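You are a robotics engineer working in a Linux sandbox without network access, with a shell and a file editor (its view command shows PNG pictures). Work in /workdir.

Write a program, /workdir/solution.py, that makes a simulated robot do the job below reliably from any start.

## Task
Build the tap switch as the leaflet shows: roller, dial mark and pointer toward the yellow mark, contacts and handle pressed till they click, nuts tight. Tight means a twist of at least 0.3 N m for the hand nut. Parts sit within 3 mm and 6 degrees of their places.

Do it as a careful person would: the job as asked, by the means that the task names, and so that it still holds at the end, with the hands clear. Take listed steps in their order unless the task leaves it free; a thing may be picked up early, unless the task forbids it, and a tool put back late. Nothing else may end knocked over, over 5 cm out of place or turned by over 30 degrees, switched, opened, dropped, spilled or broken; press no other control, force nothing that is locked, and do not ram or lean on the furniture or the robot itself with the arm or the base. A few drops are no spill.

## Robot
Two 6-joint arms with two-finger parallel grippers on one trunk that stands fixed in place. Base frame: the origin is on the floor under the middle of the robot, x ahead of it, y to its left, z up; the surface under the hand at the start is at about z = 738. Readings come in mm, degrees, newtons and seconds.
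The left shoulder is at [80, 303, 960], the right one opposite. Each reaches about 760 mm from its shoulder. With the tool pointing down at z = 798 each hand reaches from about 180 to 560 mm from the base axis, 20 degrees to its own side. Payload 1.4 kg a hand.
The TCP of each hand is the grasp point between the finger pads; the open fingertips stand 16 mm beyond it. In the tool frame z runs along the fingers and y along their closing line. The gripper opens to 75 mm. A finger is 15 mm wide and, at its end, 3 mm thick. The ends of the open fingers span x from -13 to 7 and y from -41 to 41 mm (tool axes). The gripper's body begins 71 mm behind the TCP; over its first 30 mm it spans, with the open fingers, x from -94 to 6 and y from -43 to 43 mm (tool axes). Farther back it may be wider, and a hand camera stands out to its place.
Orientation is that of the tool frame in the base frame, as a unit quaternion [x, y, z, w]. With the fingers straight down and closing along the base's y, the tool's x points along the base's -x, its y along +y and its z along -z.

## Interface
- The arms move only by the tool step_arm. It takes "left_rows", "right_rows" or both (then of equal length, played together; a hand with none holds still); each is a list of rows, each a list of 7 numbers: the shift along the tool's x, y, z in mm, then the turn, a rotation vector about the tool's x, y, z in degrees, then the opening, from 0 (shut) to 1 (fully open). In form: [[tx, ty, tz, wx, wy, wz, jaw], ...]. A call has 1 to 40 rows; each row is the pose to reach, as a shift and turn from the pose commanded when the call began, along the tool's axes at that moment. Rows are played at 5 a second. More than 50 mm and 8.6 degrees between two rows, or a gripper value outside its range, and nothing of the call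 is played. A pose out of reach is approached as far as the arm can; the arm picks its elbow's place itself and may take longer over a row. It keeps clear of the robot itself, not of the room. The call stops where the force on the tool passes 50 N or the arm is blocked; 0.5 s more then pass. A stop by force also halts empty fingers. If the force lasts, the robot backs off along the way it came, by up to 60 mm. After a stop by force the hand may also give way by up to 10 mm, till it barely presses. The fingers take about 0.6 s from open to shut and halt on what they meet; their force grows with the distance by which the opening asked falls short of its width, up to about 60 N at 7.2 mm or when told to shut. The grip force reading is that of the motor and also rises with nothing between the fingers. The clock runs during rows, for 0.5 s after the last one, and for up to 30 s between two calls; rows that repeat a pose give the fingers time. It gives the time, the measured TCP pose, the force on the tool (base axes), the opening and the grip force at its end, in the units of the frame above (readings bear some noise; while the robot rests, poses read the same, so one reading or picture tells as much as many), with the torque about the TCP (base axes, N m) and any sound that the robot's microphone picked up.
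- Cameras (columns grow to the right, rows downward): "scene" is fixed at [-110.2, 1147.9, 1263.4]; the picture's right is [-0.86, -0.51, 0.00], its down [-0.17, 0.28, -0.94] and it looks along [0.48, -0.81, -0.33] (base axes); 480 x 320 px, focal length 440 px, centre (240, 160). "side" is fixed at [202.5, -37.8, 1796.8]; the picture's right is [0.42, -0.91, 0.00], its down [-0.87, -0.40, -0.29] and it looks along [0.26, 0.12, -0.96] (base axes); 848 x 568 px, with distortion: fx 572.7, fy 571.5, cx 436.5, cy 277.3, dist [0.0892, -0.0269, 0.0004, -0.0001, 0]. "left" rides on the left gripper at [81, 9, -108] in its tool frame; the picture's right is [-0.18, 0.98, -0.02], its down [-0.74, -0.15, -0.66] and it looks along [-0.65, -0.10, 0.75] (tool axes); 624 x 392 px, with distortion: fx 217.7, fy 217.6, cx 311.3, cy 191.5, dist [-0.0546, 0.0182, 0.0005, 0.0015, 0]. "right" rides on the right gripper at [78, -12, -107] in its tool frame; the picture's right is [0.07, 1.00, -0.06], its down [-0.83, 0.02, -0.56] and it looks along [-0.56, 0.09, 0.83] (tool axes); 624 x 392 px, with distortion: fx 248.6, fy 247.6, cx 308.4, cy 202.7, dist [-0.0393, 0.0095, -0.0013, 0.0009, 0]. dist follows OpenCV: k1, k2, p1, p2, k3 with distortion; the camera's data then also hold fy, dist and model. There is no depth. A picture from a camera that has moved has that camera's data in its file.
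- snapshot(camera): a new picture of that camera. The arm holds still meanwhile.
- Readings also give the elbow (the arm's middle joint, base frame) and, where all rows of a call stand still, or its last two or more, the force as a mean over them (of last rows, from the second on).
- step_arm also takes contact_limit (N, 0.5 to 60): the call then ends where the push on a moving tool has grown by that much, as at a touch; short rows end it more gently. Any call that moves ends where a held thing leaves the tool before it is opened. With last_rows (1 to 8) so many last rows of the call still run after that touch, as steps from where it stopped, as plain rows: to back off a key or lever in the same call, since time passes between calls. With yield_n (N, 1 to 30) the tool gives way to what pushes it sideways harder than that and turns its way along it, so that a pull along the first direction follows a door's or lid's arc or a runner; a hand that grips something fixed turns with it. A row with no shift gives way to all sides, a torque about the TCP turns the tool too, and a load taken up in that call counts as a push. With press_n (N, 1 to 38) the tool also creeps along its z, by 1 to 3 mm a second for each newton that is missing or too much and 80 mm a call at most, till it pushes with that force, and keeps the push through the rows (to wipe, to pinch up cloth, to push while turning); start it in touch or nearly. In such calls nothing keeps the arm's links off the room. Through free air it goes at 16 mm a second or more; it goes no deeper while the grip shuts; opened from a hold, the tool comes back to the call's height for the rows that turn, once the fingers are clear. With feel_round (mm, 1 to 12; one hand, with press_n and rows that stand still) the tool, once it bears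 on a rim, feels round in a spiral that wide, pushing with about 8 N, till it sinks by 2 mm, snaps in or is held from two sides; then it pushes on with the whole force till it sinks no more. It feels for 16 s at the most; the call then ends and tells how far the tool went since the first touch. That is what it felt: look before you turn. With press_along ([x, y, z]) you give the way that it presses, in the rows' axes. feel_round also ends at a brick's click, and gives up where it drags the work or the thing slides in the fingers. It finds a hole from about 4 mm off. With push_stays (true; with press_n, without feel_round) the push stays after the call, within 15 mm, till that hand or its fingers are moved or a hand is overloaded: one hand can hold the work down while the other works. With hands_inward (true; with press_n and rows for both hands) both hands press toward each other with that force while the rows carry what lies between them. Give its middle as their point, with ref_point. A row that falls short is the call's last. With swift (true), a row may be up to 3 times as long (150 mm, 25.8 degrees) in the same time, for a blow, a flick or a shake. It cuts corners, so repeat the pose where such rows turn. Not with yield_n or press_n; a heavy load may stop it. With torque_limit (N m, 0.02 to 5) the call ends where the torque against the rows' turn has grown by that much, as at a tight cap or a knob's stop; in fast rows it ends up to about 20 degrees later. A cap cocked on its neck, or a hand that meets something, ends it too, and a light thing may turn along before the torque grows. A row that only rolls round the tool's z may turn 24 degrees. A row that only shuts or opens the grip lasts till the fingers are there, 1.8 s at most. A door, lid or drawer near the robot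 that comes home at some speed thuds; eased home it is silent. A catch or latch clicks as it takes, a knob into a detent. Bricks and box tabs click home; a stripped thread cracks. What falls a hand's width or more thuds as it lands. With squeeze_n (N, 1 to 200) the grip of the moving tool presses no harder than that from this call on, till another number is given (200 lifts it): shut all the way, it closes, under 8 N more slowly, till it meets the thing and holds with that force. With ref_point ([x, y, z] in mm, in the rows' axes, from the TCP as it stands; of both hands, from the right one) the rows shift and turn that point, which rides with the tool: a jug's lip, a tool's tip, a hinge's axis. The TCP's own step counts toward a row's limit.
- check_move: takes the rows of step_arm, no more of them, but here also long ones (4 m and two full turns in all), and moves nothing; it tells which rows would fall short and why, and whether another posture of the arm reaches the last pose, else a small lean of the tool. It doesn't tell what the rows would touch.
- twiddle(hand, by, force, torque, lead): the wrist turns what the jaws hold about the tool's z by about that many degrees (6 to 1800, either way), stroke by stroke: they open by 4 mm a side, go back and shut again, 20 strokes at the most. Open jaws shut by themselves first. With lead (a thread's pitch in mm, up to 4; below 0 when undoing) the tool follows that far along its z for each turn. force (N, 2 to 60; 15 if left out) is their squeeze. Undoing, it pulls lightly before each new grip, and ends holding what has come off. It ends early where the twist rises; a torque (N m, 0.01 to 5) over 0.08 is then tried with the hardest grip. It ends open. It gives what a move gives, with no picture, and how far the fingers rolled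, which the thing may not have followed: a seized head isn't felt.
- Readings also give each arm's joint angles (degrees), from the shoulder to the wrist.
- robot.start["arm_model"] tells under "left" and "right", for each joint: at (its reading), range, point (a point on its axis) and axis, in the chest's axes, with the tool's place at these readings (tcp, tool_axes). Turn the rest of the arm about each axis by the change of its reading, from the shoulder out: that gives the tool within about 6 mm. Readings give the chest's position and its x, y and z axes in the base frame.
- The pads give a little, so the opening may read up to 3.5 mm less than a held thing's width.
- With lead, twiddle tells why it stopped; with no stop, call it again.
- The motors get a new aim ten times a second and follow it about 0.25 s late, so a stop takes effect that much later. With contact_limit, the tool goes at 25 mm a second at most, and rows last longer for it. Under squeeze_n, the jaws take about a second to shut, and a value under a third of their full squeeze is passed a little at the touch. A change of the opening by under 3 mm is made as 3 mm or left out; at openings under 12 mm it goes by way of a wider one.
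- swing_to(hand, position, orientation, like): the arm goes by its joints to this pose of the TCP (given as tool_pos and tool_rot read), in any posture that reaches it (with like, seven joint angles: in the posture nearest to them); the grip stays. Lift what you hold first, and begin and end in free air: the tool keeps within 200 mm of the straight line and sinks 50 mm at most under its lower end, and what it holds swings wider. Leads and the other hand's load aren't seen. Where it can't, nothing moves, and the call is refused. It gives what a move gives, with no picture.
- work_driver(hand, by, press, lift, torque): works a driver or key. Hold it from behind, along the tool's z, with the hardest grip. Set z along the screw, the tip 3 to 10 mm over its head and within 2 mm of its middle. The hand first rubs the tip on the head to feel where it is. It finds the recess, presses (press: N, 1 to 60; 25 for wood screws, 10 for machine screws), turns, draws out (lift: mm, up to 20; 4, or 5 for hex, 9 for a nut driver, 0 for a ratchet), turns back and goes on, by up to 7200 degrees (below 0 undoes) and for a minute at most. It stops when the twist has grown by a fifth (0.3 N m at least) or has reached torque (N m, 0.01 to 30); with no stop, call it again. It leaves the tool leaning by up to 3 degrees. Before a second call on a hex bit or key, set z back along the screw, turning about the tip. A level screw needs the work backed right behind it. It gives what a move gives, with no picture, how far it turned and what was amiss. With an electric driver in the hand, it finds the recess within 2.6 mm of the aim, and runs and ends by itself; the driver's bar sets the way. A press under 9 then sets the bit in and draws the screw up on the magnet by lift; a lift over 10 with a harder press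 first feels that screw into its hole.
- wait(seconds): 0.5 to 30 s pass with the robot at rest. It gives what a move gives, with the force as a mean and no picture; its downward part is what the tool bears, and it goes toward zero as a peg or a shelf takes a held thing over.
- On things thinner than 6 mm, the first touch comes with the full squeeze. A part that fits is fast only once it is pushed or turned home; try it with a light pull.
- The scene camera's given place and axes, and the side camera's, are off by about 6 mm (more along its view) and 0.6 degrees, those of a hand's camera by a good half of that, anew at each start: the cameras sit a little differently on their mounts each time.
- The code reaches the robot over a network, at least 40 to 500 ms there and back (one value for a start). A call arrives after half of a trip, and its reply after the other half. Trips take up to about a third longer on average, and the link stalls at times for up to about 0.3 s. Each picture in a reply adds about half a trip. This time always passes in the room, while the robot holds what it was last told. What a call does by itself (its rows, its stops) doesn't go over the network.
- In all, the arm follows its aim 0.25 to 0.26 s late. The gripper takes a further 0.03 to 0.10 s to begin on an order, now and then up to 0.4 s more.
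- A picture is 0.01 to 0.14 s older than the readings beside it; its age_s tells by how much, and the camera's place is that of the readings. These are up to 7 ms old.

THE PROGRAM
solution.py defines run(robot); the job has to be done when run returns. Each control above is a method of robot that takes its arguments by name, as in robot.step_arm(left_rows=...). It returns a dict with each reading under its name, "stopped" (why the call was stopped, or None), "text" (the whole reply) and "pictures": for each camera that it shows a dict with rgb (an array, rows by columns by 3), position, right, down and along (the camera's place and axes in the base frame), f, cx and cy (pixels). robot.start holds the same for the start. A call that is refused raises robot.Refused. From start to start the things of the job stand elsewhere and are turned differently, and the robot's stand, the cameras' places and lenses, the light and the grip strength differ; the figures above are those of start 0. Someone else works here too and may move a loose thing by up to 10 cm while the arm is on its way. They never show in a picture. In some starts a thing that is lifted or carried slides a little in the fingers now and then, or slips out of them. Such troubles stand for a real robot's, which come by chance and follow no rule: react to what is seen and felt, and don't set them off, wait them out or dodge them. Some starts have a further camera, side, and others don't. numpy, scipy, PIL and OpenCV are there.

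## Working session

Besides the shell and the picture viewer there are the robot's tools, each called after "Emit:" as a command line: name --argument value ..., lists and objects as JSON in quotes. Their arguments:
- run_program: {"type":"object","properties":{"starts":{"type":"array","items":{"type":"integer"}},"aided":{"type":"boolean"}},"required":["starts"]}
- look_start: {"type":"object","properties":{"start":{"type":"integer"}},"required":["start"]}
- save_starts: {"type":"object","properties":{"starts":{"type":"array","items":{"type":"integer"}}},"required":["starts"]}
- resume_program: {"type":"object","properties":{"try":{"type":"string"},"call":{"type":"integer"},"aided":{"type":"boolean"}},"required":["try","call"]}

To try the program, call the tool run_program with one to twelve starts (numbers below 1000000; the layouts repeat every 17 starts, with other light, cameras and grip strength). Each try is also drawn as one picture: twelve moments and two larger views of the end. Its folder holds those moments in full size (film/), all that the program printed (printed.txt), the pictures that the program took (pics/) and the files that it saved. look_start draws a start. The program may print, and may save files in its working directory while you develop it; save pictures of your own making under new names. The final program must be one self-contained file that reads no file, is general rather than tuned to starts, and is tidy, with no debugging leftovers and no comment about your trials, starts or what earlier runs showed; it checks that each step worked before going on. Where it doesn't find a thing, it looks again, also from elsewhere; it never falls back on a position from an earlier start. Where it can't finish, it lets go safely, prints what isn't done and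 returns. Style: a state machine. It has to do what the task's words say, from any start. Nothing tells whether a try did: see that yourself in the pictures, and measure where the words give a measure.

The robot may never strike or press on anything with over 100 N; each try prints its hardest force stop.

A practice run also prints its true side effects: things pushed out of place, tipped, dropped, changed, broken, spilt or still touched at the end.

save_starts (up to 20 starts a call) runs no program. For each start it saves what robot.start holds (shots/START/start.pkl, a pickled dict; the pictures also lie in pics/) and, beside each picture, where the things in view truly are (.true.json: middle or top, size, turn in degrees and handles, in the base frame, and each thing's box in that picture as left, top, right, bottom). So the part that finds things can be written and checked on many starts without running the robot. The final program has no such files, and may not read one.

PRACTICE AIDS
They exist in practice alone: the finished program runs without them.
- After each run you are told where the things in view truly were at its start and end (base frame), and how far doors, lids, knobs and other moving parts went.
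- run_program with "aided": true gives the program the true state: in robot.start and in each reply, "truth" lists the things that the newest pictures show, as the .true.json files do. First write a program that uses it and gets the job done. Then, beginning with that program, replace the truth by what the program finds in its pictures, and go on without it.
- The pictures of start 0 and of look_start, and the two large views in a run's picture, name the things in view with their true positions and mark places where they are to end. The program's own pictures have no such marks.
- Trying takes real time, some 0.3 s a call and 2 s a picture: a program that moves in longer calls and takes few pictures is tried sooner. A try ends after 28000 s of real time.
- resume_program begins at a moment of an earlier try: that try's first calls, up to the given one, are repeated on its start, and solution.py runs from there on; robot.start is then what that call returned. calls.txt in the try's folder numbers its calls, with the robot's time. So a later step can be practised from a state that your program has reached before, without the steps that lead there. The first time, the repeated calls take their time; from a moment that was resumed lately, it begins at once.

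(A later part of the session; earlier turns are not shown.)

```bash
cd /workdir && cat src/g_scene.py src/h_bench.py src/i_plan.py
```

```text
# ---------------------------------------------------------------- the scene

TRUNK = flat(rectangle(60, 186, -600, 600), 868)


class Calibration:
    """Finds the arms' errors, the parts' scale and the table's height from sightings of the base."""

    def __init__(self, arms):
        self.arms, self.sightings = arms, []
        self.scale, self.table = 1.0, 738.0
        self.stands = []  # x, y and turn of the base, for each place that it has stood at

    @property
    def base(self):
        x, y, turn = self.stands[-1]
        return shift(x, y, self.table + BASE_HEIGHT * self.scale) @ rot("z", turn)

    def add(self, view, found):
        seen = inverse(view.pose) @ found.pose
        seen[:3, 3] /= self.scale
        weight = np.linalg.cholesky(inverse(4 * found.doubt + spread(0.5, 0.5, 0.5, 0.15, 0.15, 0.15))).T
        self.sightings.append((view.arm, view.joints, view.rounding, seen, weight, len(self.stands) - 1))

    def solve(self):
        groups = [[np.array(column) for column in zip(*[s[1:] for s in self.sightings if s[0] is arm])]
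                  for arm in self.arms]

        def misfit(x):
            errors, (scale, table), stands = x[:36].reshape(2, -1), x[36:38], x[38:].reshape(-1, 3)
            bases = shift(stands[:, 0], stands[:, 1], table + BASE_HEIGHT * scale / 100) @ rot("z", stands[:, 2])
            parts = [((errors - ERROR_MEAN) / ERROR_SPREAD).ravel(), [(scale - 100) / 5, (table - 738) / 8]]
            for arm, own, group in zip(self.arms, errors, groups):
                if group:
                    joints, rounding, seen, weight, stand = group
                    seen = seen.copy()
                    seen[:, :3, 3] *= scale / 100
                    off = difference(arm.forward(joints, own) @ rounding @ arm.eye @ seen, bases[stand])
                    off = np.einsum("nij,nj->ni", weight, off)
                    parts.append((off / (1 + (length(off)[:, None] / 5) ** 2) ** 0.25).ravel())
            return np.concatenate(parts)

        start = np.r_[self.arms[0].errors, self.arms[1].errors, 100 * self.scale, self.table, np.ravel(self.stands)]
        x = least_squares(misfit, start, ftol=1e-5, max_nfev=30).x
        self.arms[0].errors, self.arms[1].errors = x[:36].reshape(2, -1)
        self.scale, self.table, self.stands = x[36] / 100, x[37], list(x[38:].reshape(-1, 3))


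class Relief:
    """The heights of the table and of the things (shape, pose) on it, in cells of 2 mm."""
    HEADROOM = 8.0
    CELL, CORNER, SIZE = 2.0, np.array([60, -700]), np.array([440, 700])

    def __init__(self, table, things):
        self.table, self.maps = table, {0: np.full(self.SIZE, table, np.float32)}
        pieces = [apply(T, solid.corners) for shape, T in things for solid in shape.solids]
        for corners in sorted(pieces + [TRUNK], key=lambda corners: corners[:, 2].max()):
            outline = cv2.convexHull(self.cells(corners)[:, ::-1].copy())
            cv2.fillConvexPoly(self.maps[0], outline, corners[:, 2].max() + self.HEADROOM)

    def cells(self, points):
        return np.clip(np.round((points[..., :2] - self.CORNER) / self.CELL), 0, self.SIZE - 1).astype(np.int32)

    def gap(self, points, margin):
        """How far the points of each set stay above everything within the margin around them."""
        if margin not in self.maps:
            disc = cv2.getStructuringElement(cv2.MORPH_ELLIPSE, (2 * round(margin / self.CELL) + 1,) * 2)
            self.maps[margin] = cv2.dilate(self.maps[0], disc)
        cells = self.cells(points)
        return (points[..., 2] - self.maps[margin][cells[..., 0], cells[..., 1]]).min(-1)

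    def clear(self, points, margin):
        """Whether each set of points keeps the margin from all things; it may graze the table."""
        return self.gap(points, margin) > -3.5

    def room(self, points):
        """How far each point is from the nearest thing, seen from above."""
        distances = cv2.distanceTransform(np.uint8(self.maps[0] < self.table + 1), cv2.DIST_L2, 5) * self.CELL
        cells = self.cells(points)
        return distances[cells[..., 0], cells[..., 1]]


@dataclass(eq=False)
class Part:
    kind: Kind
    pose: np.ndarray
    seat: np.ndarray = None  # its pose on the base, once it is fitted
    nudges: int = 0


def patches(views, colour, z, radius, area):
    """The places (x, y) on a level where the views agree on a patch of colour, the clearest first."""
    cell = max(2.2, radius / 12)
    xs, ys = (np.arange(low - 2 * radius, high + 2 * radius, cell) for low, high in area)
    grid = np.stack(np.broadcast_arrays(xs[:, None], ys, z), -1)
    votes, total = 0.0, 0.05
    for view in views:
        pixels = view.pixels(grid)
        weight = view.shows(pixels) * np.clip(unit(view.pose[:3, 3] - grid)[..., 2] - 0.4, 0, 1)
        votes, total = votes + weight * colour(view.sample(pixels)), total + weight
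    votes, n = np.float32(votes / total), int(2 * radius / cell)
    r = cell * np.hypot(*np.mgrid[-n:n + 1, -n:n + 1]) / radius
    inside, around = r <= 1, (r > 1.3) & (r <= 2)
    contrast = cv2.filter2D(votes, -1, inside / inside.sum() - around / around.sum())
    peaks = (contrast >= cv2.dilate(contrast, np.uint8(r <= 1.5))) & (contrast > 0.1)
    peaks[:n] = peaks[-n:] = peaks[:, :n] = peaks[:, -n:] = False
    return sorted(zip(grid[peaks][:, :2], contrast[peaks]), key=lambda patch: -patch[1])


def best_views(views, shape, T):
    x, y, z = point(T, shape.middle)
    around = circle(shape.radius, z, x, y, n=8)
    return sorted(views, key=lambda view: length(view.pose[:3, 3] - (x, y, z))
                  / (0.01 + view.shows(view.pixels(around)).mean() ** 2))[:4]


class Bench:
    """What is known of the things on the table."""
    AREA = np.array([(190, 800), (-580, 580)])
    SURE, LIKELY = 0.5, 0.27  # share of its contours that a thing has to show anywhere, and where it is expected

    def __init__(self, arms):
        self.calibration, self.kinds = Calibration(arms), Catalogue()
        self.base, self.parts, self.fixtures = None, [], []

    @property
    def table(self):
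        return self.calibration.table

    def things(self, without=()):
        known = [part for part in [self.base, *self.parts] if part and part not in without]
        return [(part.kind.shape, part.pose if part.seat is None else self.base.pose @ part.seat) for part in known]

    def relief(self, without=(), extra=()):
        return Relief(self.table, [*self.things(without), *self.fixtures, *extra])

    def missing(self, kind):
        return len(kind.seats) - sum(part.kind is kind for part in self.parts)

    @property
    def complete(self):
        return not any(map(self.missing, self.kinds.order))

    def occupied(self, p):
        return any(shape.hides(point(inverse(T), [*p[:2], self.table])[None], point(inverse(T), [*p[:2], 1200]), 2)[0]
                   for shape, T in self.things())

    def locate(self, part, views, slack, turn=12, enough=SURE):
        """Refines a resting part's pose, which may be so many mm and degrees off, and tells how well it shows."""
        T, shape, screens = part.pose, part.kind.shape, self.things([part])
        doubt, scores, shares = spread(slack, slack, 0.7 * len(views), 0.2, 0.2, turn), [0.0], [0.05]
        for view in views:
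            slide = 2 * np.sqrt(doubt[0, 0] + doubt[1, 1]) * view.focal[0] / length(view.pose[:3, 3] - T[:3, 3])
            found = fit(view, shape, T, doubt, screens, int(np.clip(slide, 3, 36)))
            scores.append(found.score), shares.append(found.share ** 2)
            if found.score > enough:
                T, doubt = found.pose, 2 * found.doubt + spread(1.5, 1.5, 1, 0.05, 0.05, 1)
        T = shift(z=part.pose[2, 3] - T[2, 3]) @ T
        if part.kind is self.kinds.contact and self.bore_shows(T, views, screens) < 0:
            T = T @ shift(z=2 * shape.middle[2]) @ UPSIDE_DOWN
        return Fit(T, doubt, np.average(scores, weights=shares), np.sqrt(max(shares)))

    def bore_shows(self, T, views, screens):
        """Above 0 if a contact's dark bore is at the end where the pose has it, below 0 if it is at the other."""
        evidence, half = 0.0, self.kinds.contact.shape.middle[2]
        for view in views:
            eye = view.pose[:3, 3]
            facing = unit(point(inverse(T), eye) - half * Z)[2]
            z = half * (1 + np.sign(facing))
            points = apply(T, np.vstack([circle(1, z, n=8), circle(4.6, z, n=8)]))
            hidden = any(s.hides(apply(inverse(S), points), point(inverse(S), eye), 0).any() for s, S in screens)
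            if abs(facing) > 0.25 + 0.3 / len(views) and view.shows(view.pixels(points)).all() and not hidden:
                middle, rim = view.sample(view.pixels(points))[:, 0].reshape(2, -1).mean(1)
                evidence += np.clip(middle / rim - 0.75, -0.25, 0.25) * facing ** 3 / length(eye - points[0]) ** 2
        return evidence

    def guesses(self, kind, rest, place, views, slack):
        """The likeliest poses of a kind that rests in a given way with its patch at a place, and the best views of it."""
        patch = point(rest, kind.patch)
        turns = [0] if len(kind.twins(rest)) > 1 else np.arange(0, 360, 10 if kind.shape.radius > 60 else 22.5)
        guesses = shift(*place, self.table) @ rot("z", turns) @ shift(*-patch[:2]) @ rest
        views = best_views(views, kind.shape, guesses[0])
        reach = int(slack * views[0].focal[0] / length(views[0].pose[:3, 3] - guesses[0, :3, 3])) + 2
        outlines = [Outline(views[0], kind.shape, T, most=120) for T in guesses]
        matches = np.array([o.best_slide(reach)[1] if len(o.points) > 5 else 0 for o in outlines])
        return guesses[np.argsort(-matches)[:3]], views

    def matches(self, kind, views, area, slack, count):
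        """Merits and poses of what looks like a kind, the best first. Odd rests are tried only if need be."""
        matches = []
        for i, rest in enumerate(kind.rests):
            places = patches(views, kind.colour, self.table + point(rest, kind.patch)[2], kind.patch_radius, area)
            for place, contrast in itertools.islice((p for p in places if not self.occupied(p[0])), count + 9):
                if sum(merit > 0.95 for merit, _ in matches) < count:
                    guesses, nearest = self.guesses(kind, rest, place, views, slack)
                    found = best_fit(self.locate(Part(kind, T), nearest, slack) for T in guesses)
                    matches.append((found.score + 0.4 * min(contrast, 0.7) - 0.1 * (i > 0), found.pose))
            if sum(merit > 0.85 for merit, _ in matches) >= count:
                break
        note(kind.name, [(round(m, 2), T[:3, 3].round(), round(T[2, 2], 1)) for m, T in sorted(matches, key=lambda m: -m[0])[:count + 2]])
        return sorted(matches, key=lambda match: -match[0])

    def refresh(self, views):
        """Follows loose parts that have shifted a little, and forgets those that are gone from their places."""
        for part in [part for part in self.parts if part.seat is None]:
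            found = self.locate(part, best_views(views, part.kind.shape, part.pose), 7)
            note("refresh", part.kind.name, found.score * 100, found.share * 100, difference(found.pose, part.pose)) if found.share > 0.9 and (found.score < 0.5 or length(found.pose[:3, 3] - part.pose[:3, 3]) > 8) else 0
            if found.score > self.SURE:
                part.pose = found.pose
            elif found.score < self.LIKELY and found.share > 0.9:
                self.parts.remove(part)

    def discover(self, views, area=AREA):
        """Adds the missing parts that the views show, and gives the places of the best doubtful matches."""
        doubtful = {}
        self.refresh(views)
        for kind in sorted(self.kinds.order, key=lambda kind: -kind.shape.radius) * 2:
            slack = 3 + min(kind.shape.radius / 5, 8)
            for merit, T in self.matches(kind, views, area, slack, self.missing(kind)) if self.missing(kind) else ():
                if self.missing(kind) and not self.occupied(point(T, kind.shape.middle)):
                    if merit > 0.72:
                        self.parts.append(Part(kind, T))
                    else:
                        doubtful.setdefault(kind, T[:3, 3])
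        return [place for kind, place in doubtful.items() if self.missing(kind)]

    def discover_base(self, views):
        """Finds the base roughly, in views whose poses may still be some degrees off."""
        kind = self.kinds.base
        for place, _ in patches(views, kind.colour, self.table + BASE_HEIGHT, kind.patch_radius, self.AREA)[:4]:
            for view in self.guesses(kind, kind.rests[0], place, views, 0)[1]:
                found = best_fit(fit(view, kind.shape, T, spread(30, 30, 20, 4, 4, 6), (), 40, (8, 5, 3, 1.5))
                                 for T in self.guesses(kind, kind.rests[0], place, [view], 40)[0])
                either_way = found.pose @ rot("z", [0, 180])
                marks = view.pixels(point(either_way, MARK * self.calibration.scale))
                yellow = view.sample(marks) @ (0, 1, -1)
                note("base", place, found.score * 100, found.pose[:3, 3], yellow * 100, view.shows(marks))
                if found.score > self.SURE and view.shows(marks).all() and np.ptp(yellow) > 0.15:
                    self.base = Part(kind, either_way[yellow.argmax()])
                    return True
        return False

    def calibrate(self, views):
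        """Learns from views of the base where it now stands, and corrects their poses."""
        calibration, earlier = self.calibration, len(self.calibration.sightings)
        calibration.stands.append(np.r_[self.base.pose[:2, 3], heading(self.base.pose[:2, 0])])
        for slide, reaches in (36, (8, 5, 3, 1.5)), (0, (4, 2.5, 1.5)):
            del calibration.sightings[earlier:]
            for view in views:
                found = fit(view, self.kinds.base.shape, calibration.base, spread(20, 20, 20, 4, 4, 4),
                            self.things([self.base]), slide, reaches)
                if found.score > self.SURE and found.share > 0.4:
                    calibration.add(view, found)
            calibration.solve()
            self.kinds.rescale(calibration.scale)
            for view in views:
                view.pose = view.arm.forward(view.joints, view.arm.errors) @ view.rounding @ view.arm.eye
        self.base.pose = calibration.base
        note("calibrated", len(views), len(calibration.sightings) - earlier, round(calibration.scale * 100, 1), calibration.table, calibration.stands[-1], *[a.errors for a in calibration.arms])


# ---------------------------------------------------------------- planning

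PLAY = 7.0  # room between an open finger and the part
WORK_PLACE = np.array([316.0, 0.0])  # where both hands reach all over the base from straight above


@dataclass
class Move:
    """A hand takes hold of a part and brings it along a way of poses."""
    cost: float
    arm: Arm = None
    part: Part = None
    grasp: np.ndarray = None  # the tool's pose in the part's frame
    width: float = 0.0
    way: list = ()
    seat: np.ndarray = None  # the pose on the base where the way ends, if it does

    @property
    def tool(self):
        return self.way[0] @ self.grasp

    def follow(self, displacement):
        self.way[0] = displacement @ self.way[0]


@dataclass
class Nudge:
    """Shut fingers, led through the tool poses, pull a part over the table to about the outcome."""
    cost: float
    arm: Arm
    part: Part
    tools: np.ndarray
    outcome: np.ndarray

    @property
    def tool(self):
        return self.tools[0]

    def follow(self, displacement):
        self.tools = displacement @ self.tools


def cheapest(moves):
    return min(moves, key=lambda move: move.cost, default=Move(np.inf))


def effort(arm, tools, openings, relief, step=8, margins=(3, 9)):
    """How awkward each pose of the tool is: infinite if it is out of reach or would touch something."""
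    costs = np.full(tools.shape[:-2], np.inf)
    downward = tools[..., 2, 2] < -0.5
    tools, openings = tools[downward], np.broadcast_to(np.round(openings), downward.shape)[downward]
    leeway = np.minimum(arm.solve(tools)[1], arm.solve(shift(z=25) @ tools)[1] + 2)
    prices = np.where(leeway > 2, 1 / np.maximum(leeway, 2) + 0.5 * (1 + tools[:, 2, 2]), np.inf)
    for T in arm.mishaps:
        prices += 1.5 * ((length(tools[:, :3, 3] - T[:3, 3]) < 15) & (abs(tools - T)[:, :3, :3].max((1, 2)) < 0.3))
    for opening in np.unique(openings):
        chosen = np.flatnonzero((openings == opening) & np.isfinite(prices))
        for some in np.array_split(chosen, 1 + len(chosen) // 150):
            points = apply(tools[some], arm.cloud(opening, step))
            prices[some] += np.select([~relief.clear(points, margin) for margin in margins], [np.inf, 0.5])
    costs[downward] = prices
    return costs


def eased(tools, most):
    """Tool poses with the gripper's heel raised off the table; the held part leans by that angle, up to the most."""
    excess = np.clip(np.degrees(np.arcsin(np.clip(tools[..., 2, 0], -1, 1))) - 36, 0, most)
    return tools @ shift(*PINCH) @ rot("y", -excess) @ shift(*-PINCH)


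class Router:
    """Finds the cheapest chain of moves that fits a part of one kind, setting it down in between where need be.

    A hold is an arm with one of the kind's grasps. For each hold, `onward` is the cost of all that follows."""

    def __init__(self, bench, arms, kind, base_pose, reserved=()):
        self.bench, self.arms, self.kind, self.base_pose, self.reserved = bench, arms, kind, base_pose, reserved
        taken = [part.seat[:3, 3] for part in bench.parts if part.kind is kind and part.seat is not None]
        seats = np.vstack([kind.twins(s) for s in kind.seats if all(length(s[:3, 3] - t) > 10 for t in taken)])
        relief = Relief(bench.table, []) if reserved else bench.relief()
        costs = self.holds(base_pose @ seats, relief) + np.tile(kind.drawbacks, len(arms))
        costs = np.maximum(costs, self.holds(shift(z=kind.entry) @ base_pose @ seats, relief))
        costs[:, np.tile(kind.grasps[:, 2, 2] > -0.99, len(arms))] = np.inf  # parts are fitted from straight above
        self.onward, self.seats = costs.min(0), list(seats[costs.argmin(0)])
        self.goals = base_pose @ seats[costs.argmin(0)]

    def holds(self, poses, relief, lean=0, **options):
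        """The cost of each hold at each pose of a part."""
        tools = eased(poses[:, None] @ self.kind.grasps, lean)
        tools[abs(tools[..., 2, 1]) > 0.27] = np.eye(4)  # the jaws have to close about level
        return np.hstack([effort(arm, tools, self.kind.widths + 2 * PLAY, relief, **options) for arm in self.arms])

    def spots(self, relief):
        """The roomiest spot in each field of the table."""
        fields = np.mgrid[260:590:10, -450:450:10].reshape(2, 3, 11, 6, 15).transpose(1, 3, 2, 4, 0).reshape(18, -1, 2)
        room = np.minimum(relief.room(fields), 130) - 0.05 * length(fields - fields.mean(1, keepdims=True))
        return fields[np.arange(18), room.argmax(1)][room.max(1) > 45]

    def add_stopovers(self):
        """Also considers setting the part down on the way. While room is reserved, it has to be set down."""
        kind, relief = self.kind, self.bench.relief(extra=self.reserved)
        stops, putting, taking = [], [], []
        for (x, y), rest in itertools.product(self.spots(relief), kind.rests[:2] if kind.is_round else [UPRIGHT]):
            poses = shift(x, y, self.bench.table) @ rot("z", TURNS) @ shift(*-point(rest, kind.shape.middle)[:2]) @ rest
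            crowding = np.select([~relief.clear(apply(poses, kind.skin), margin) for margin in (24, 44)], [np.inf, 0.3])
            put, take = (self.holds(poses, relief, lean, step=20, margins=(12, 24)) for lean in (9, 0))
            take = take + np.tile(kind.drawbacks, len(self.arms))
            stops.append(poses)
            putting.append(put + crowding[:, None] + length((x, y) - WORK_PLACE) / 2000)
            taking.append(take if len(kind.twins(rest)) == 1 else np.broadcast_to(take.min(0), take.shape))
        if stops:
            stops, putting, taking = np.vstack(stops), np.vstack(putting), np.vstack(taking)
            onward = self.onward
            for _ in range(4):
                detours = 1 + putting + (taking + onward).min(1, keepdims=True)
                onward = np.minimum(self.onward, detours.min(0))
            for hold in np.flatnonzero((onward < self.onward) | bool(self.reserved)):
                stop = detours[:, hold].argmin()
                self.onward[hold], self.goals[hold], self.seats[hold] = detours[stop, hold], stops[stop], None

    def first_move(self, part):
        kind, poses = self.kind, self.kind.twins(part.pose)
        costs = self.holds(poses, self.bench.relief([part])) + np.tile(kind.drawbacks, len(self.arms)) + self.onward
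        costs += length(self.goals[:, :3, 3] - part.pose[:3, 3]) / 2000
        costs -= np.hstack([(poses[:, None] @ kind.grasps)[..., :3, 0] @ arm.pose[:3, 0] / 20 for arm in self.arms])
        twin, hold = np.unravel_index(costs.argmin(), costs.shape)
        arm, grasp = divmod(hold, len(kind.grasps))
        return Move(costs[twin, hold], self.arms[arm], part, kind.grasps[grasp], kind.widths[grasp],
                    [poses[twin], self.goals[hold]], self.seats[hold])

    def nudge(self, part):
        """A pull with shut fingers that leaves a part better placed: nearer, freer or, for the plate, turned."""
        kind, T, table, moves = self.kind, part.pose, self.bench.table, []
        relief = lane = self.bench.relief([part])
        pulls = [(kind.shape.middle, shift(*step) @ T) for r in (40, 75) for step in circle(r, 0, n=12)]
        if kind is self.bench.kinds.plate:
            lane = Relief(table, self.bench.things([part]))
            pulls = [(70 * end * X, T @ shift(-14 * end) @ rot("z", turn) @ shift(14 * end))
                     for end in (-1, 1) for turn in (-60, -40, 40, 60)]
        for hook, after in pulls:
            on_table = after[0, 3] > min(T[0, 3], 280) and abs(after[1, 3]) < max(abs(T[1, 3]), 420)
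            if not (on_table and lane.clear(apply(between(T, after, 4), kind.skin), 2).all()):
                continue
            start, pull = point(T, hook), point(after, hook) - point(T, hook)
            skin = apply(T, kind.skin) - start
            rim = -(skin @ unit(pull))[abs(np.cross(skin, unit(pull))[:, 2]) < 9].min()
            start[2] = max(start[2] + skin[:, 2].min(), table + 0.7 * min(np.ptp(skin[:, 2]), 24))
            afterward = min((self.holds(kind.twins(after), relief) + self.onward).min(), 8)
            for arm, behind in itertools.product(self.arms, (18, 10, 2, -6)):
                track = np.linspace(start - unit(pull) * (rim + behind), start + pull - unit(pull) * (rim + 4), 4)
                turns = rot("y", -np.r_[10:40:10, 40:60:3][:, None]) @ DOWN @ rot("z", [-90, 0, 90]) @ shift(*-PINCH)
                tools = (shift(*track.T) @ rot("z", heading(track - arm.mount[:3, 3])))[:, None, None] @ turns
                costs = effort(arm, tools, 0, relief, 12)
                roll = costs.min(1).max(0).argmin()
                cost = costs.min(1).max(0)[roll] + afterward - behind / 10 + length(track[-1] - arm.mount[:3, 3]) / 100
                moves.append(Nudge(cost + part.nudges, arm, part, tools[range(4), costs[:, :, roll].argmin(1), roll], after))
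        return cheapest(moves)


def trailing(T, hook, track):
    """The poses of the base while a stud is led along a track: it swivels about a point beyond its far end."""
    arm = -2.5 * hook * (1, 1, 0)
    tail, poses = point(T, hook + arm), []
    for p in track:
        tail = p + unit(tail - p) * length(arm)
        poses.append(shift(*p) @ rot("z", heading(tail - p) - heading(arm)) @ shift(*-hook))
    return np.array(poses)


def plan_tow(bench, arms):
    """The best way to tow the base to the work place by a stud, and the parts that lie in it."""
    base, kind, plans = bench.base, bench.kinds.base, []
    half = kind.shape.corners.max(0)[:2]

    def in_the_way(points, way, margin):
        distances = length(np.maximum(abs(apply(inverse(way), points)[..., :2]) - half, 0)).min(1)
        margins = np.linspace(min(distances[0] - 2, margin), 2 * margin, len(way))
        return (distances < np.clip(margins, 1, 1.5 * margin)).any()

    for side, bow in itertools.product((-1, 1), (0, -60, 60, -120, 120)):
        grasps = kind.grasps[(side * kind.grasps[:, 0, 3] > 0) & (kind.grasps[:, 2, 2] < -0.6) & (kind.grasps[:, 2, 0] < 0.1)]
        hook = point(grasps[0], PINCH)
        start = point(base.pose, hook)
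        end, t = np.r_[WORK_PLACE, start[2]], np.linspace(0, 1, 23)[:, None]
        for _ in range(8):
            way = trailing(base.pose, hook, start + t * (end - start) + 2 * t * (1 - t) * bow * np.cross(Z, unit(end - start)))
            miss = WORK_PLACE - way[-1, :2, 3]
            end[:2] += miss
        blocking = [part for part in bench.parts if part.seat is None and in_the_way(apply(part.pose, part.kind.skin), way, 20)]
        cost = sum(part.kind.shape.radius / 20 for part in blocking) + (abs(bow) + length(end - start)) / 300 + length(miss)
        if not any(in_the_way(apply(T, shape.skin(10)), way, 14) for shape, T in bench.fixtures):
            reliefs = [Relief(bench.table, [(Shape([s for s in kind.shape.solids if length((s.middle - hook)[:2]) > 5]), T)])
                       for T in way[::11]]
            for arm in arms:
                costs = np.maximum.accumulate([effort(arm, T @ grasps, 30, r, 16) for T, r in zip(way[::11], reliefs)])
                for stage, price in (2, 0), (1, 3):  # all the way, or else half of it
                    move = Move(cost + price + costs[stage].min(), arm, base, grasps[costs[stage].argmin()], 8)
                    move.way = way[:11 * stage + 1]
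                    plans.append((move, way, blocking))
    return min(plans, key=lambda plan: plan[0].cost, default=(Move(np.inf), [], []))
```

```bash
cd /workdir && cat src/a_geometry.py src/b_shapes.py src/c_kinematics.py src/d_view.py; cat dev/wrap.py; cat lg.sh
```

```text
import contextlib
import itertools
from dataclasses import dataclass
from enum import Enum, auto
from functools import lru_cache

import cv2
import numpy as np
from scipy.optimize import least_squares
from scipy.spatial import ConvexHull
from scipy.spatial.transform import Rotation

HANDS = ("left", "right")


# ---------------------------------------------------------------- poses (4 x 4, mm, degrees)

def rot(axis, degrees):
    """Turn about the x, y or z axis; an array of angles gives a stack of poses."""
    a = np.radians(degrees)
    i, j = {"x": (1, 2), "y": (2, 0), "z": (0, 1)}[axis]
    T = np.zeros(np.shape(a) + (4, 4)) + np.eye(4)
    T[..., i, i] = T[..., j, j] = np.cos(a)
    T[..., j, i], T[..., i, j] = np.sin(a), -np.sin(a)
    return T


def shift(x=0.0, y=0.0, z=0.0):
    xyz = np.stack(np.broadcast_arrays(x, y, z), -1)
    T = np.zeros(xyz.shape[:-1] + (4, 4)) + np.eye(4)
    T[..., :3, 3] = xyz
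    return T


def pose(position, R):
    T = np.eye(4)
    T[:3, :3], T[:3, 3] = R, position
    return T


def inverse(T):
    return np.linalg.inv(T)


def apply(T, points):
    """Points (n x 3) through one pose or a stack of poses."""
    return np.asarray(points, float) @ np.swapaxes(T[..., :3, :3], -1, -2) + T[..., None, :3, 3]


def point(T, p):
    return T[..., :3, :3] @ np.asarray(p, float) + T[..., :3, 3]


def nudged(T, d):
    """T shifted by d[:3] and turned about its own origin by the rotation vector d[3:]."""
    return pose(T[:3, 3] + d[:3], cv2.Rodrigues(np.radians(d[3:6]))[0] @ T[:3, :3])


def difference(A, B):
    """The d for which nudged(B, d) is A; also for stacks."""
    R = A[..., :3, :3] @ np.swapaxes(B[..., :3, :3], -1, -2)
    return np.concatenate([A[..., :3, 3] - B[..., :3, 3], Rotation.from_matrix(R).as_rotvec(degrees=True)], -1)


def heading(v):
    v = np.asarray(v)
    return np.degrees(np.arctan2(v[..., 1], v[..., 0]))


def wrap(degrees, period=360.0):
    return (degrees + period / 2) % period - period / 2


def length(v):
    return np.linalg.norm(v, axis=-1)


def unit(v):
    return v / np.maximum(length(v), 1e-9)[..., None]


def between(A, B, count):
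    """Poses in even steps from A (left out) to B."""
    return np.array([nudged(A, difference(B, A) * (i + 1) / count) for i in range(count)])

# ---------------------------------------------------------------- shapes

# How the inside of a contour differs from its outside, as weights on red, green, blue and yellowness.
LIGHT, DARK, WARM, GOLD, ANY = range(5)
TONES = np.array([[1, 0, 0, 0], [0, -1, 0, 0], [1, 0, -1, 0], [0.15, 0.4, -0.75, 0.4], [0, 0, 0, 0]], np.float32)


def circle(r, z, x=0.0, y=0.0, n=40):
    a = np.arange(n) * 2 * np.pi / n
    return np.column_stack([x + r * np.cos(a), y + r * np.sin(a), np.full(n, z)])


def flat(corners, z):
    return np.column_stack([corners, np.full(len(corners), z)]).astype(float)


def rectangle(x0, x1, y0, y1):
    return [(x0, y0), (x1, y0), (x1, y1), (x0, y1)]


class Solid:
    """A convex piece. Its outline is looked for in pictures if it has a tone."""

    def __init__(self, corners, tone=None, rough=None):
        self.corners, self.tone = np.asarray(corners, float), tone
        self.rough = self.corners if rough is None else rough
        self.planes = np.unique(ConvexHull(self.rough).equations.round(5), axis=0)
        self.middle = (self.corners.min(0) + self.corners.max(0)) / 2
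        self.radius = length(self.corners - self.middle).max()

    def skin(self, step):
        """Points about a step apart on the surface."""
        n = int(4 * self.radius / step) + 1
        mix = np.array([(i, j, n - i - j) for i in range(n + 1) for j in range(n + 1 - i)]) / n
        points = np.vstack([self.corners, *(mix @ self.corners[ConvexHull(self.corners).simplices])])
        return points[np.unique(np.round(points / step), axis=0, return_index=True)[1]]

    def hides(self, points, eye, margin):
        """Whether the lines from the points to the eye pass through the piece, grown by the margin."""
        at = points @ self.planes[:, :3].T + self.planes[:, 3] - margin
        rate = (eye - points) @ self.planes[:, :3].T + 1e-9
        enter = np.where(rate < 0, -at / rate, 0).max(1)
        leave = np.where(rate > 0, -at / rate, 1).min(1)
        return np.maximum(enter, 0) < np.minimum(leave, 1)

    def silhouette(self, eye):
        """The corners that outline the piece, counter-clockwise as the eye sees them."""
        w = unit(eye - self.middle)
        u = unit(np.cross([0.36, 0.8, 0.48], w))
        rays = (self.corners - eye) @ np.array([u, np.cross(w, u), -w]).T
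        seen = (1000 * rays[:, :2] / np.maximum(rays[:, 2:], 1)).astype(np.float32)
        return self.corners[cv2.convexHull(seen, returnPoints=False)[:, 0]]


def turned(profile, tone=None, x=0.0, y=0.0):
    """A round piece from (radius, height) pairs."""
    fine, rough = (np.vstack([circle(r, z, x, y, n) for r, z in profile]) for n in (40, 14))
    return Solid(fine, tone, rough)


def prism(corners, z0, z1, tone=None):
    return Solid(np.vstack([flat(corners, z0), flat(corners, z1)]), tone)


def along_loop(loop, step):
    """Evenly spaced points of a closed line, and its direction at each."""
    sides = np.roll(loop, -1, 0) - loop
    ends = np.cumsum(length(sides))
    count = max(6, int(ends[-1] / step))
    way = (np.arange(count) + 0.5) * ends[-1] / count
    i = np.searchsorted(ends, way)
    tangents = unit(sides[i])
    return loop[i] + sides[i] - tangents * (ends[i] - way)[:, None], tangents


class Shape:
    """Convex pieces, and marks on their level faces as (loop, tone, side): side 1 faces up, -1 down."""

    def __init__(self, solids, marks=()):
        self.solids, self.marks = list(solids), list(marks)
        self.corners = np.vstack([s.corners for s in self.solids])
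        self.middle = (self.corners.min(0) + self.corners.max(0)) / 2
        self.radius = length(self.corners - self.middle).max()

    def scaled(self, scale):
        return Shape([Solid(scale * s.corners, s.tone, scale * s.rough) for s in self.solids],
                     [(scale * loop, tone, side) for loop, tone, side in self.marks])

    def skin(self, step):
        return np.vstack([s.skin(step) for s in self.solids])

    def hides(self, points, eye, margin):
        if not np.any(length(np.cross(unit(points - eye), self.middle - eye)) < self.radius + margin):
            return np.zeros(len(points), bool)
        return np.any([s.hides(points, eye, margin) for s in self.solids], 0)

    def contours(self, eye, step):
        """Points, directions and tones of the contours that the eye can see."""
        loops = [(s.silhouette(eye), s.tone, i) for i, s in enumerate(self.solids) if s.tone is not None]
        loops += [(loop[::side], tone, -1) for loop, tone, side in self.marks
                  if side * unit(eye - loop[0])[2] > 0.2]
        samples = [along_loop(loop, step) for loop, _, _ in loops]
        points, tangents = (np.vstack(column) for column in zip(*samples))
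        counts = [len(p) for p, _ in samples]
        tones, owner = (np.repeat([loop[k] for loop in loops], counts) for k in (1, 2))
        lifted = points + 0.6 * unit(eye - points)
        seen = np.ones(len(points), bool)
        for i, solid in enumerate(self.solids):
            near = length(np.cross(unit(points - eye), solid.middle - eye)) < solid.radius
            near = np.flatnonzero(near & seen & (owner != i))
            alike = (tones[near] == solid.tone) & (owner[near] >= 0)
            start = np.where(alike[:, None], 2 * points[near] - eye, lifted[near])
            seen[near] = ~solid.hides(start, eye, 0.0)
        return points[seen], tangents[seen], tones[seen]



# ---------------------------------------------------------------- kinematics

DOWN = rot("y", 180)
JOINT_AXES = "zyyyzx"
LINKS = [shift(20) @ rot("y", -90), shift(264), shift(245, 0, 60), shift(74), shift(), shift(166.3, 0, -44) @ rot("y", 90)]
JOINT_LOW = np.array([-145.0, -88, 42, -88, -88, -118])  # with a straighter elbow the readings are unreliable
JOINT_HIGH = np.array([145.0, 118, 175, 88, 88, 118])
STIFFNESS = np.array([80.0, 80, 80, 40, 10, 10]) * 1000 * np.pi / 180  # N mm per degree


def chain(root, joints):
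    """The frames of the six joints and of the tool."""
    frames = [root + np.zeros(np.shape(joints)[:-1] + (4, 4))]
    for i, (axis, link) in enumerate(zip(JOINT_AXES, LINKS)):
        frames.append(frames[-1] @ rot(axis, np.asarray(joints)[..., i]) @ link)
    return frames


def levers(frames, p):
    """Torque on each joint (N mm) from one newton at the point p."""
    axes = np.array([frame[:3, "xyz".index(axis)] for frame, axis in zip(frames, JOINT_AXES)])
    return np.cross(axes, p - np.array(frames)[:6, :3, 3])


def solve_joints(root, T):
    """Joint angles for tool poses; for a pose that is too far the elbow comes out straight."""
    T = inverse(root) @ T
    wrist = point(T, (-44, 0, -166.3))
    azimuth = heading(wrist)
    local = rot("z", -azimuth) @ T
    z = local[..., :3, 2]
    yaw, pitch = np.degrees(np.arcsin(np.clip(z[..., 1], -1, 1))), np.arctan2(-z[..., 2], z[..., 0])
    roll = heading((rot("z", -yaw) @ rot("y", -np.degrees(pitch)) @ local)[..., 1:3, 1])
    out, up = length(wrist[..., :2]) - 20 - 74 * np.cos(pitch), wrist[..., 2] + 74 * np.sin(pitch)
    upper, fore, crank = 264, np.hypot(245, 60), np.arctan2(60, 245)
    bend = np.arccos(np.clip((out ** 2 + up ** 2 - upper ** 2 - fore ** 2) / (2 * upper * fore), -1, 1))
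    shoulder = np.arctan2(out, up) - np.arctan2(fore * np.sin(bend), upper + fore * np.cos(bend))
    elbow = bend + crank
    return np.stack([azimuth, *np.degrees([shoulder, elbow, pitch + np.pi / 2 - shoulder - elbow]), yaw, roll], -1)

# ---------------------------------------------------------------- pictures

class View:
    """A picture, with its colours scaled so that the table is white, and the pose of its camera."""

    def __init__(self, picture):
        self.rgb = picture["rgb"].astype(np.float32)
        self.size = np.array(self.rgb.shape[1::-1])
        self.focal = np.array([picture["f"], picture.get("fy", picture["f"])])
        self.centre = np.array([picture["cx"], picture["cy"]]) - 0.5
        self.dist = np.array(picture.get("dist", np.zeros(5)), float)
        axes = np.array([picture["right"], picture["down"], picture["along"]]).T
        self.pose = pose(picture["position"], Rotation.from_matrix(axes).as_matrix())
        self.free = np.ones(self.rgb.shape[:2], np.uint8)

    def project(self, points):
        """Pixels of points in the camera's frame."""
        depth = np.maximum(points[..., 2], 0.4 * length(points[..., :2]) + 1e-6)
        x, y = points[..., 0] / depth, points[..., 1] / depth
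        k1, k2, p1, p2, k3 = self.dist
        r = np.minimum(x * x + y * y, 0.3 * length(self.size / self.focal) ** 2)  # the model ends at the corners
        gain = 1 + r * (k1 + r * (k2 + r * k3))
        bent = [x * gain + 2 * p1 * x * y + p2 * (r + 2 * x * x), y * gain + p1 * (r + 2 * y * y) + 2 * p2 * x * y]
        return np.stack(bent, -1) * self.focal + self.centre

    def pixels(self, points):
        return self.project(apply(inverse(self.pose), points))

    def on_level(self, pixels, z):
        """Where the rays of the pixels meet the level z."""
        ideal = (np.asarray(pixels, float).reshape(-1, 1, 2) - self.centre) / self.focal
        rays = flat(cv2.undistortPoints(ideal, np.eye(3), self.dist)[:, 0], 1) @ self.pose[:3, :3].T
        return self.pose[:3, 3] + rays * ((z - self.pose[2, 3]) / np.minimum(rays[:, 2], -1e-3))[:, None]

    def shows(self, pixels):
        inside = np.all((pixels > 2) & (pixels < self.size - 3), -1)
        u, v = np.moveaxis(np.clip(np.round(pixels), 0, self.size - 1).astype(int), -1, 0)
        return inside & (self.free[v, u] > 0)

    def stencil(self, shape, T, grow):
        """The pixels that a shape covers."""
        mask, T = np.zeros_like(self.free), inverse(self.pose) @ T
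        eye = inverse(T)[:3, 3]
        for solid in shape.solids:
            if point(T, solid.middle)[2] > 0:
                outline = self.project(apply(T, along_loop(solid.silhouette(eye), 2.0)[0]))
                cv2.fillPoly(mask, [np.round(outline).astype(np.int32)], 1)
        return cv2.dilate(mask, cv2.getStructuringElement(cv2.MORPH_ELLIPSE, (2 * grow + 1,) * 2))

    def balance(self, table):
        grid = np.mgrid[4:self.size[0]:8, 4:self.size[1]:8].reshape(2, -1).T
        grid = grid[self.shows(grid)]
        x, y, _ = self.on_level(grid, table).T
        on_table = (x > 200) & (x < 680) & (abs(y) < 470)
        grid = grid[on_table] if on_table.sum() > 50 else grid
        colours = self.rgb[grid[:, 1], grid[:, 0]]
        order = np.argsort(colours.min(1))
        self.rgb /= np.maximum(np.median(colours[order[len(order) // 2:len(order) * 9 // 10]], 0), 20)

    def sample(self, pixels):
        grid = pixels.astype(np.float32).reshape(len(pixels), -1, 2)
        colours = cv2.remap(self.rgb, grid, None, cv2.INTER_LINEAR, borderMode=cv2.BORDER_REPLICATE)
        return colours.reshape(pixels.shape[:-1] + (3,))


# How clearly (0 to 1) colours stand out from the table in one way or another.

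def warm(colours):
    return np.clip(5 * (colours[..., 0] - colours[..., 2]) / (colours[..., 0] + 0.15) - 0.8, 0, 1)


def dark(colours):
    return np.clip(3 * (0.68 - colours.max(-1)), 0, 1) * (1 - warm(colours))


def dim(colours):
    return np.clip(2 * (1.1 - colours.max(-1)), 0, 1)


def warm_or_dark(colours):
    return warm(colours) + dark(colours)


class Outline:
    """The contours of a shape as they should appear in a view, less what the screens (shape, pose) hide."""

    def __init__(self, view, shape, T, screens=(), most=1000, spacing=2.5):
        self.view = view
        eye = point(inverse(T), view.pose[:3, 3])
        points, tangents, tones = shape.contours(eye, spacing * length(eye - shape.middle) / view.focal[0])
        seen = view.shows(view.pixels(apply(T, points)))
        for screen, S in screens:
            back = inverse(S)
            seen[seen] = ~screen.hides(apply(back @ T, points[seen]), point(back, view.pose[:3, 3]), 1.2)
        self.share, seen = seen.mean(), np.flatnonzero(seen)[::1 + seen.sum() // most]
        self.points, self.tangents, self.tones = points[seen], tangents[seen], tones[seen]
        self.place(T)

    def place(self, T):
        self.pixels = self.view.pixels(apply(T, self.points))
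        self.ways = unit(self.view.pixels(apply(T, self.points + 0.1 * self.tangents)) - self.pixels)
        self.normals = self.ways[:, ::-1] * [-1, 1]

    def sample(self, pixels):
        colours = self.view.sample(pixels)
        green, blue = colours[..., 1:2], colours[..., 2:]
        return np.concatenate([colours, (green - blue) / (green + blue + 0.2)], -1)

    def contrast(self, steps):
        """Steps of colour from outside to inside (... x points x 4), measured by each point's tone."""
        return np.where(self.tones == ANY, 0.6 * length(steps[..., :3]), (steps * TONES[self.tones]).sum(-1))

    def edges(self, reach):
        """For each point, how far outward its edge lies in the picture and how clear it is (0 to 1)."""
        steps = np.arange(-reach - 1.5, reach + 1.6, 0.5)
        line = self.pixels + steps[:, None, None] * self.normals
        colours = self.sample(line + 0.8 * self.ways) + self.sample(line - 0.8 * self.ways)
        drop = self.contrast((colours[:-4] + colours[1:-3] - colours[3:-1] - colours[4:]) / 3).T
        before, at, after = drop[:, :-2], drop[:, 1:-1], drop[:, 2:]
        steps = steps[3:-3]
        peaks = np.where((at >= before) & (at > after), np.maximum(at, 0), 0)
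        best = np.argmax(np.sqrt(peaks) * np.exp(-0.5 * (steps / reach) ** 2), 1)
        before, at, after, peak = (a[np.arange(len(best)), best] for a in (before, at, after, peaks))
        fine = np.clip(0.25 * (before - after) / np.minimum(before - 2 * at + after, -1e-6), -0.25, 0.25)
        return steps[best] + fine, peak ** 2 / (peak ** 2 + 0.05 ** 2)

    def slopes(self, spots):
        """The contrast across the contours and along them, with the points put on these pixels."""
        across, along = (self.contrast(self.sample(spots - 1.5 * d) - self.sample(spots + 1.5 * d))
                         for d in (self.normals, self.ways))
        return np.maximum(across, 0), abs(along)

    def best_slide(self, reach):
        """The slide across the picture with which the contours meet the most edges, and that share."""
        steps = np.arange(-reach, reach + 1, 1 if reach < 6 else 2)
        slides = np.stack(np.meshgrid(steps, steps), -1).reshape(-1, 2)
        spots = self.pixels + slides[:, None]
        across, along = self.slopes(spots)
        scores = (across / (across + along + 0.06) * self.view.shows(spots)).mean(1)
        best = np.argmax(scores * (1 - 0.05 * (length(slides) / max(reach, 1)) ** 2))
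        return slides[best], scores[best]


@dataclass
class Fit:
    pose: np.ndarray
    doubt: np.ndarray  # covariance of a nudge to the pose
    score: float = 0.0  # share of the visible contours that were found
    share: float = 0.0  # share of the contours that are visible


def best_fit(fits):
    return max(fits, key=lambda found: found.score)


def spread(*deviations):
    return np.diag(np.square(deviations)).astype(float)


def fit(view, shape, T, doubt, screens=(), slide=0, reaches=(4, 2.5, 1.5)):
    """Nudges a pose, as far as the doubt allows, till the shape's contours lie on the picture's edges."""
    camera = inverse(view.pose)
    prior = np.eye(6 + len(TONES)) / 0.25 ** 2
    prior[:6, :6] = inverse(doubt)
    values = np.zeros(len(prior))  # the nudge, then the pixels by which each tone's contours swell

    def rates(outline):
        moved = np.array([camera @ nudged(T, values[:6] + d) for d in 0.01 * np.eye(6)])
        return np.moveaxis(view.project(apply(moved, outline.points)) - outline.pixels, 0, -1) / 0.01

    for reach in (0,) * bool(slide) + tuple(reaches):
        outline = Outline(view, shape, nudged(T, values), screens, 1000 if reach else 150)
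        if len(outline.points) < 8:
            return Fit(T, doubt)
        if not reach:
            A, b = rates(outline).reshape(-1, 6), np.tile(outline.best_slide(slide)[0], len(outline.points))
            values[:6] = np.linalg.solve(A.T @ A + prior[:6, :6] * len(b) / 8, A.T @ b)
        for _ in range(3 * bool(reach)):
            outline.place(nudged(T, values))
            offsets, clear = outline.edges(reach)
            offsets -= values[6 + outline.tones]
            A = np.column_stack([np.einsum("nk,nkv->nv", outline.normals, rates(outline)),
                                 np.eye(len(TONES))[outline.tones]])
            weights = clear / (1 + (offsets / (0.55 * reach)) ** 2) ** 2 / (0.6 * reach) ** 2
            covariance = inverse(A.T @ (A * weights[:, None]) + prior)
            values += covariance @ (A.T @ (weights * offsets) - prior @ values)
    across, along = outline.slopes(outline.pixels + offsets[:, None] * outline.normals)
    score = np.mean(clear * (abs(offsets) < 1.1) * (along < 0.55 * across + 0.015))
    return Fit(nudged(T, values), covariance[:6, :6], float(score), outline.share)


# ---- dev wrapper
import pickle,time,traceback,os
np.set_printoptions(precision=1,suppress=True,linewidth=250,legacy='1.25')
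cv2.setNumThreads(1)
LOG=open('notes.txt','w');TXT=open('texts.txt','w');NOW=dict(t=0,n=0,pic=0,truth=[])
def _fmt(x): return '%.1f'%x if isinstance(x,(float,np.floating)) else str(x)
def note(*a,view=None,items=(),job=None,loud=0):
    s='%d %.0fs '%(NOW['n'],NOW['t'])+' '.join(map(_fmt,a))
    if view is not None:
        NOW['pic']+=1;os.makedirs('ov',exist_ok=True);s+=' [ov%d]'%NOW['pic']
        im=cv2.resize(np.clip(view.rgb*190,0,255).astype(np.uint8)[:,:,::-1],None,fx=2,fy=2,interpolation=cv2.INTER_CUBIC)
        for sh,T in items:
            for p in Outline(view,sh,T).pixels: cv2.circle(im,tuple(np.round((p*2+.5)*8).astype(int).tolist()),5,(0,255,0),-1,cv2.LINE_AA,3)
        cv2.imwrite('ov/%d.jpg'%NOW['pic'],im[::-1,::-1])
        pickle.dump(dict(text=s,k=view.k,view={a:b for a,b in view.__dict__.items() if a not in('rgb','free','arm')},scale=JOB[0].bench.calibration.scale,table=JOB[0].bench.table,
            items=[(_name(sh),T) for sh,T in items],fit=NOW.get('fit'),things=[(_name(sh),T) for sh,T in JOB[0].bench.things()]),open('ov/%d.pkl'%NOW['pic'],'wb'))
    print(s,file=LOG,flush=True)
    if job is not None and a[1]=='PLAN':
        os.makedirs('st',exist_ok=True);
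        st=dict(errors=[x.errors for x in job.arms],eyes=[x.eye for x in job.arms],cal=(job.bench.calibration.scale,job.bench.calibration.table,job.bench.calibration.stands,[(s[0].hand,*s[1:]) for s in job.bench.calibration.sightings]),base=job.bench.base.pose,parts=[(p.kind.name,p.pose,p.seat) for p in job.bench.parts],fix=[T for _,T in job.bench.fixtures],arm=job.arm.hand,jaws=[x.jaw for x in job.arms],last=NOW['last'])
        pickle.dump(st,open('st/%d.pkl'%NOW['n'],'wb'))
        if STOP(job): raise SystemExit
JOB=[]
_init=Job.__init__
def _init2(s,r): JOB.append(s);_init(s,r)
Job.__init__=_init2
def _name(sh):
    K=JOB[0].bench.kinds
    return ([k.name for k in [K.base,*K.order] if k.shape is sh]+['gripper'])[0]
_fit=fit
def fit(view,shape,T,doubt,screens=(),*a,**k):
    NOW['fit']=(_name(shape),T,doubt,[(_name(s),S) for s,S in screens],a,k,bool(view.free.all()))
    return _fit(view,shape,T,doubt,screens,*a,**k)
_look=Arm.look
def _look2(s,table):
    v=_look(s,table);v.k,v.width,v.tool,v.hand,v.truth=NOW['n'],s.width,s.pose,s.hand,NOW['truth']
    v.white=NOW['rgb'].reshape(-1,3).mean(0)/v.rgb.reshape(-1,3).mean(0,dtype=float);os.makedirs('lk',exist_ok=True)
    cv2.imwrite('lk/%d.png'%v.k,NOW['rgb'][:,:,::-1],[cv2.IMWRITE_PNG_COMPRESSION,1])
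    pickle.dump({a:b for a,b in v.__dict__.items() if a not in('rgb','free','arm')},open('lk/%d.pkl'%v.k,'wb'))
    return v
Arm.look=_look2
_print=print
def print(*a,**k):
    if 'file' not in k: note('PRINT',*a)
    _print(*a,**k)
class Proxy:
    def __init__(s,r): s._r=r;s.start=r.start;s.Refused=r.Refused
    def __getattr__(s,n):
        def call(**k):
            NOW['n']+=1;r=getattr(s._r,n)(**k);NOW['t']=r.get('time_s',NOW['t'])
            if n=='snapshot': NOW['rgb']=r['pictures'][k['camera']]['rgb'];NOW['truth']=r.get('truth',[])
            else:
                NOW['last']={a:b for a,b in r.items() if a!='pictures'}
                skip=('left_','right_','chest','time_s','truth','left joints allow','right joints allow');h=k.get('hand') or ('left' if 'left_rows' in k else 'right')
                _print(NOW['n'],NOW['t'],n,{a:(len(b) if 'rows' in a else np.round(b,2) if isinstance(b,list) else b) for a,b in k.items()},r.get(h+'_tool_pos'),r.get(h+'_width'),r.get(h+'_wrist_force'),r.get('stopped') or '',' | '.join(l for l in r['text'].split('\n') if not l.startswith(skip)),{a:b for a,b in r.items() if not a.startswith(skip) and a not in('text','pictures','stopped')},file=TXT,flush=True)
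            return r
        return call
RESUME=None
STOP=lambda job:False
def run(robot):
    t0=time.process_time()
    try:
        if RESUME:
            st=pickle.load(open('/workdir/runs/%s/st/%d.pkl'%RESUME,'rb'));px=Proxy(robot);NOW['n']=RESUME[1]
            px.start={**px.wait(seconds=.5),'pictures':{h:px.snapshot(camera=h)['pictures'][h] for h in HANDS}}
            job=Job(px);B=job.bench;C=B.calibration;A=dict(zip(HANDS,job.arms))
            for a,e,y,j in zip(job.arms,st['errors'],st['eyes'],st['jaws']): a.errors,a.eye,a.jaw=e,y,j
            C.scale,C.table,C.stands,sg=st['cal'];C.sightings=[(A[s[0]],*s[1:]) for s in sg];B.kinds.rescale(C.scale);K={k.name:k for k in B.kinds.order}
            B.base=Part(B.kinds.base,st['base']);B.parts=[Part(K[n],T,s) for n,T,s in st['parts']];B.fixtures=[(STAND,T) for T in st['fix']];job.arm=A[st['arm']]
            job.run(State.PLAN)
        else: Job(Proxy(robot)).run()
    except SystemExit: pass
    except Exception: print(traceback.format_exc()[-900:])
    import resource
    note('cpu',time.process_time()-t0,'MB',resource.getrusage(0).ru_maxrss//1024)
#!/bin/bash
# lg.sh run [regex]
grep -v ' STATE ' /workdir/runs/$1/notes.txt | grep -E "${2:-.}" | sed -E 's/ +/ /g; s/\[ /[/g; s/ \]/]/g; s/array//g; s/-0\.([] ])/0\1/g; s/\.([] ,])/\1/g' | cut -c1-${W:-170}
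```

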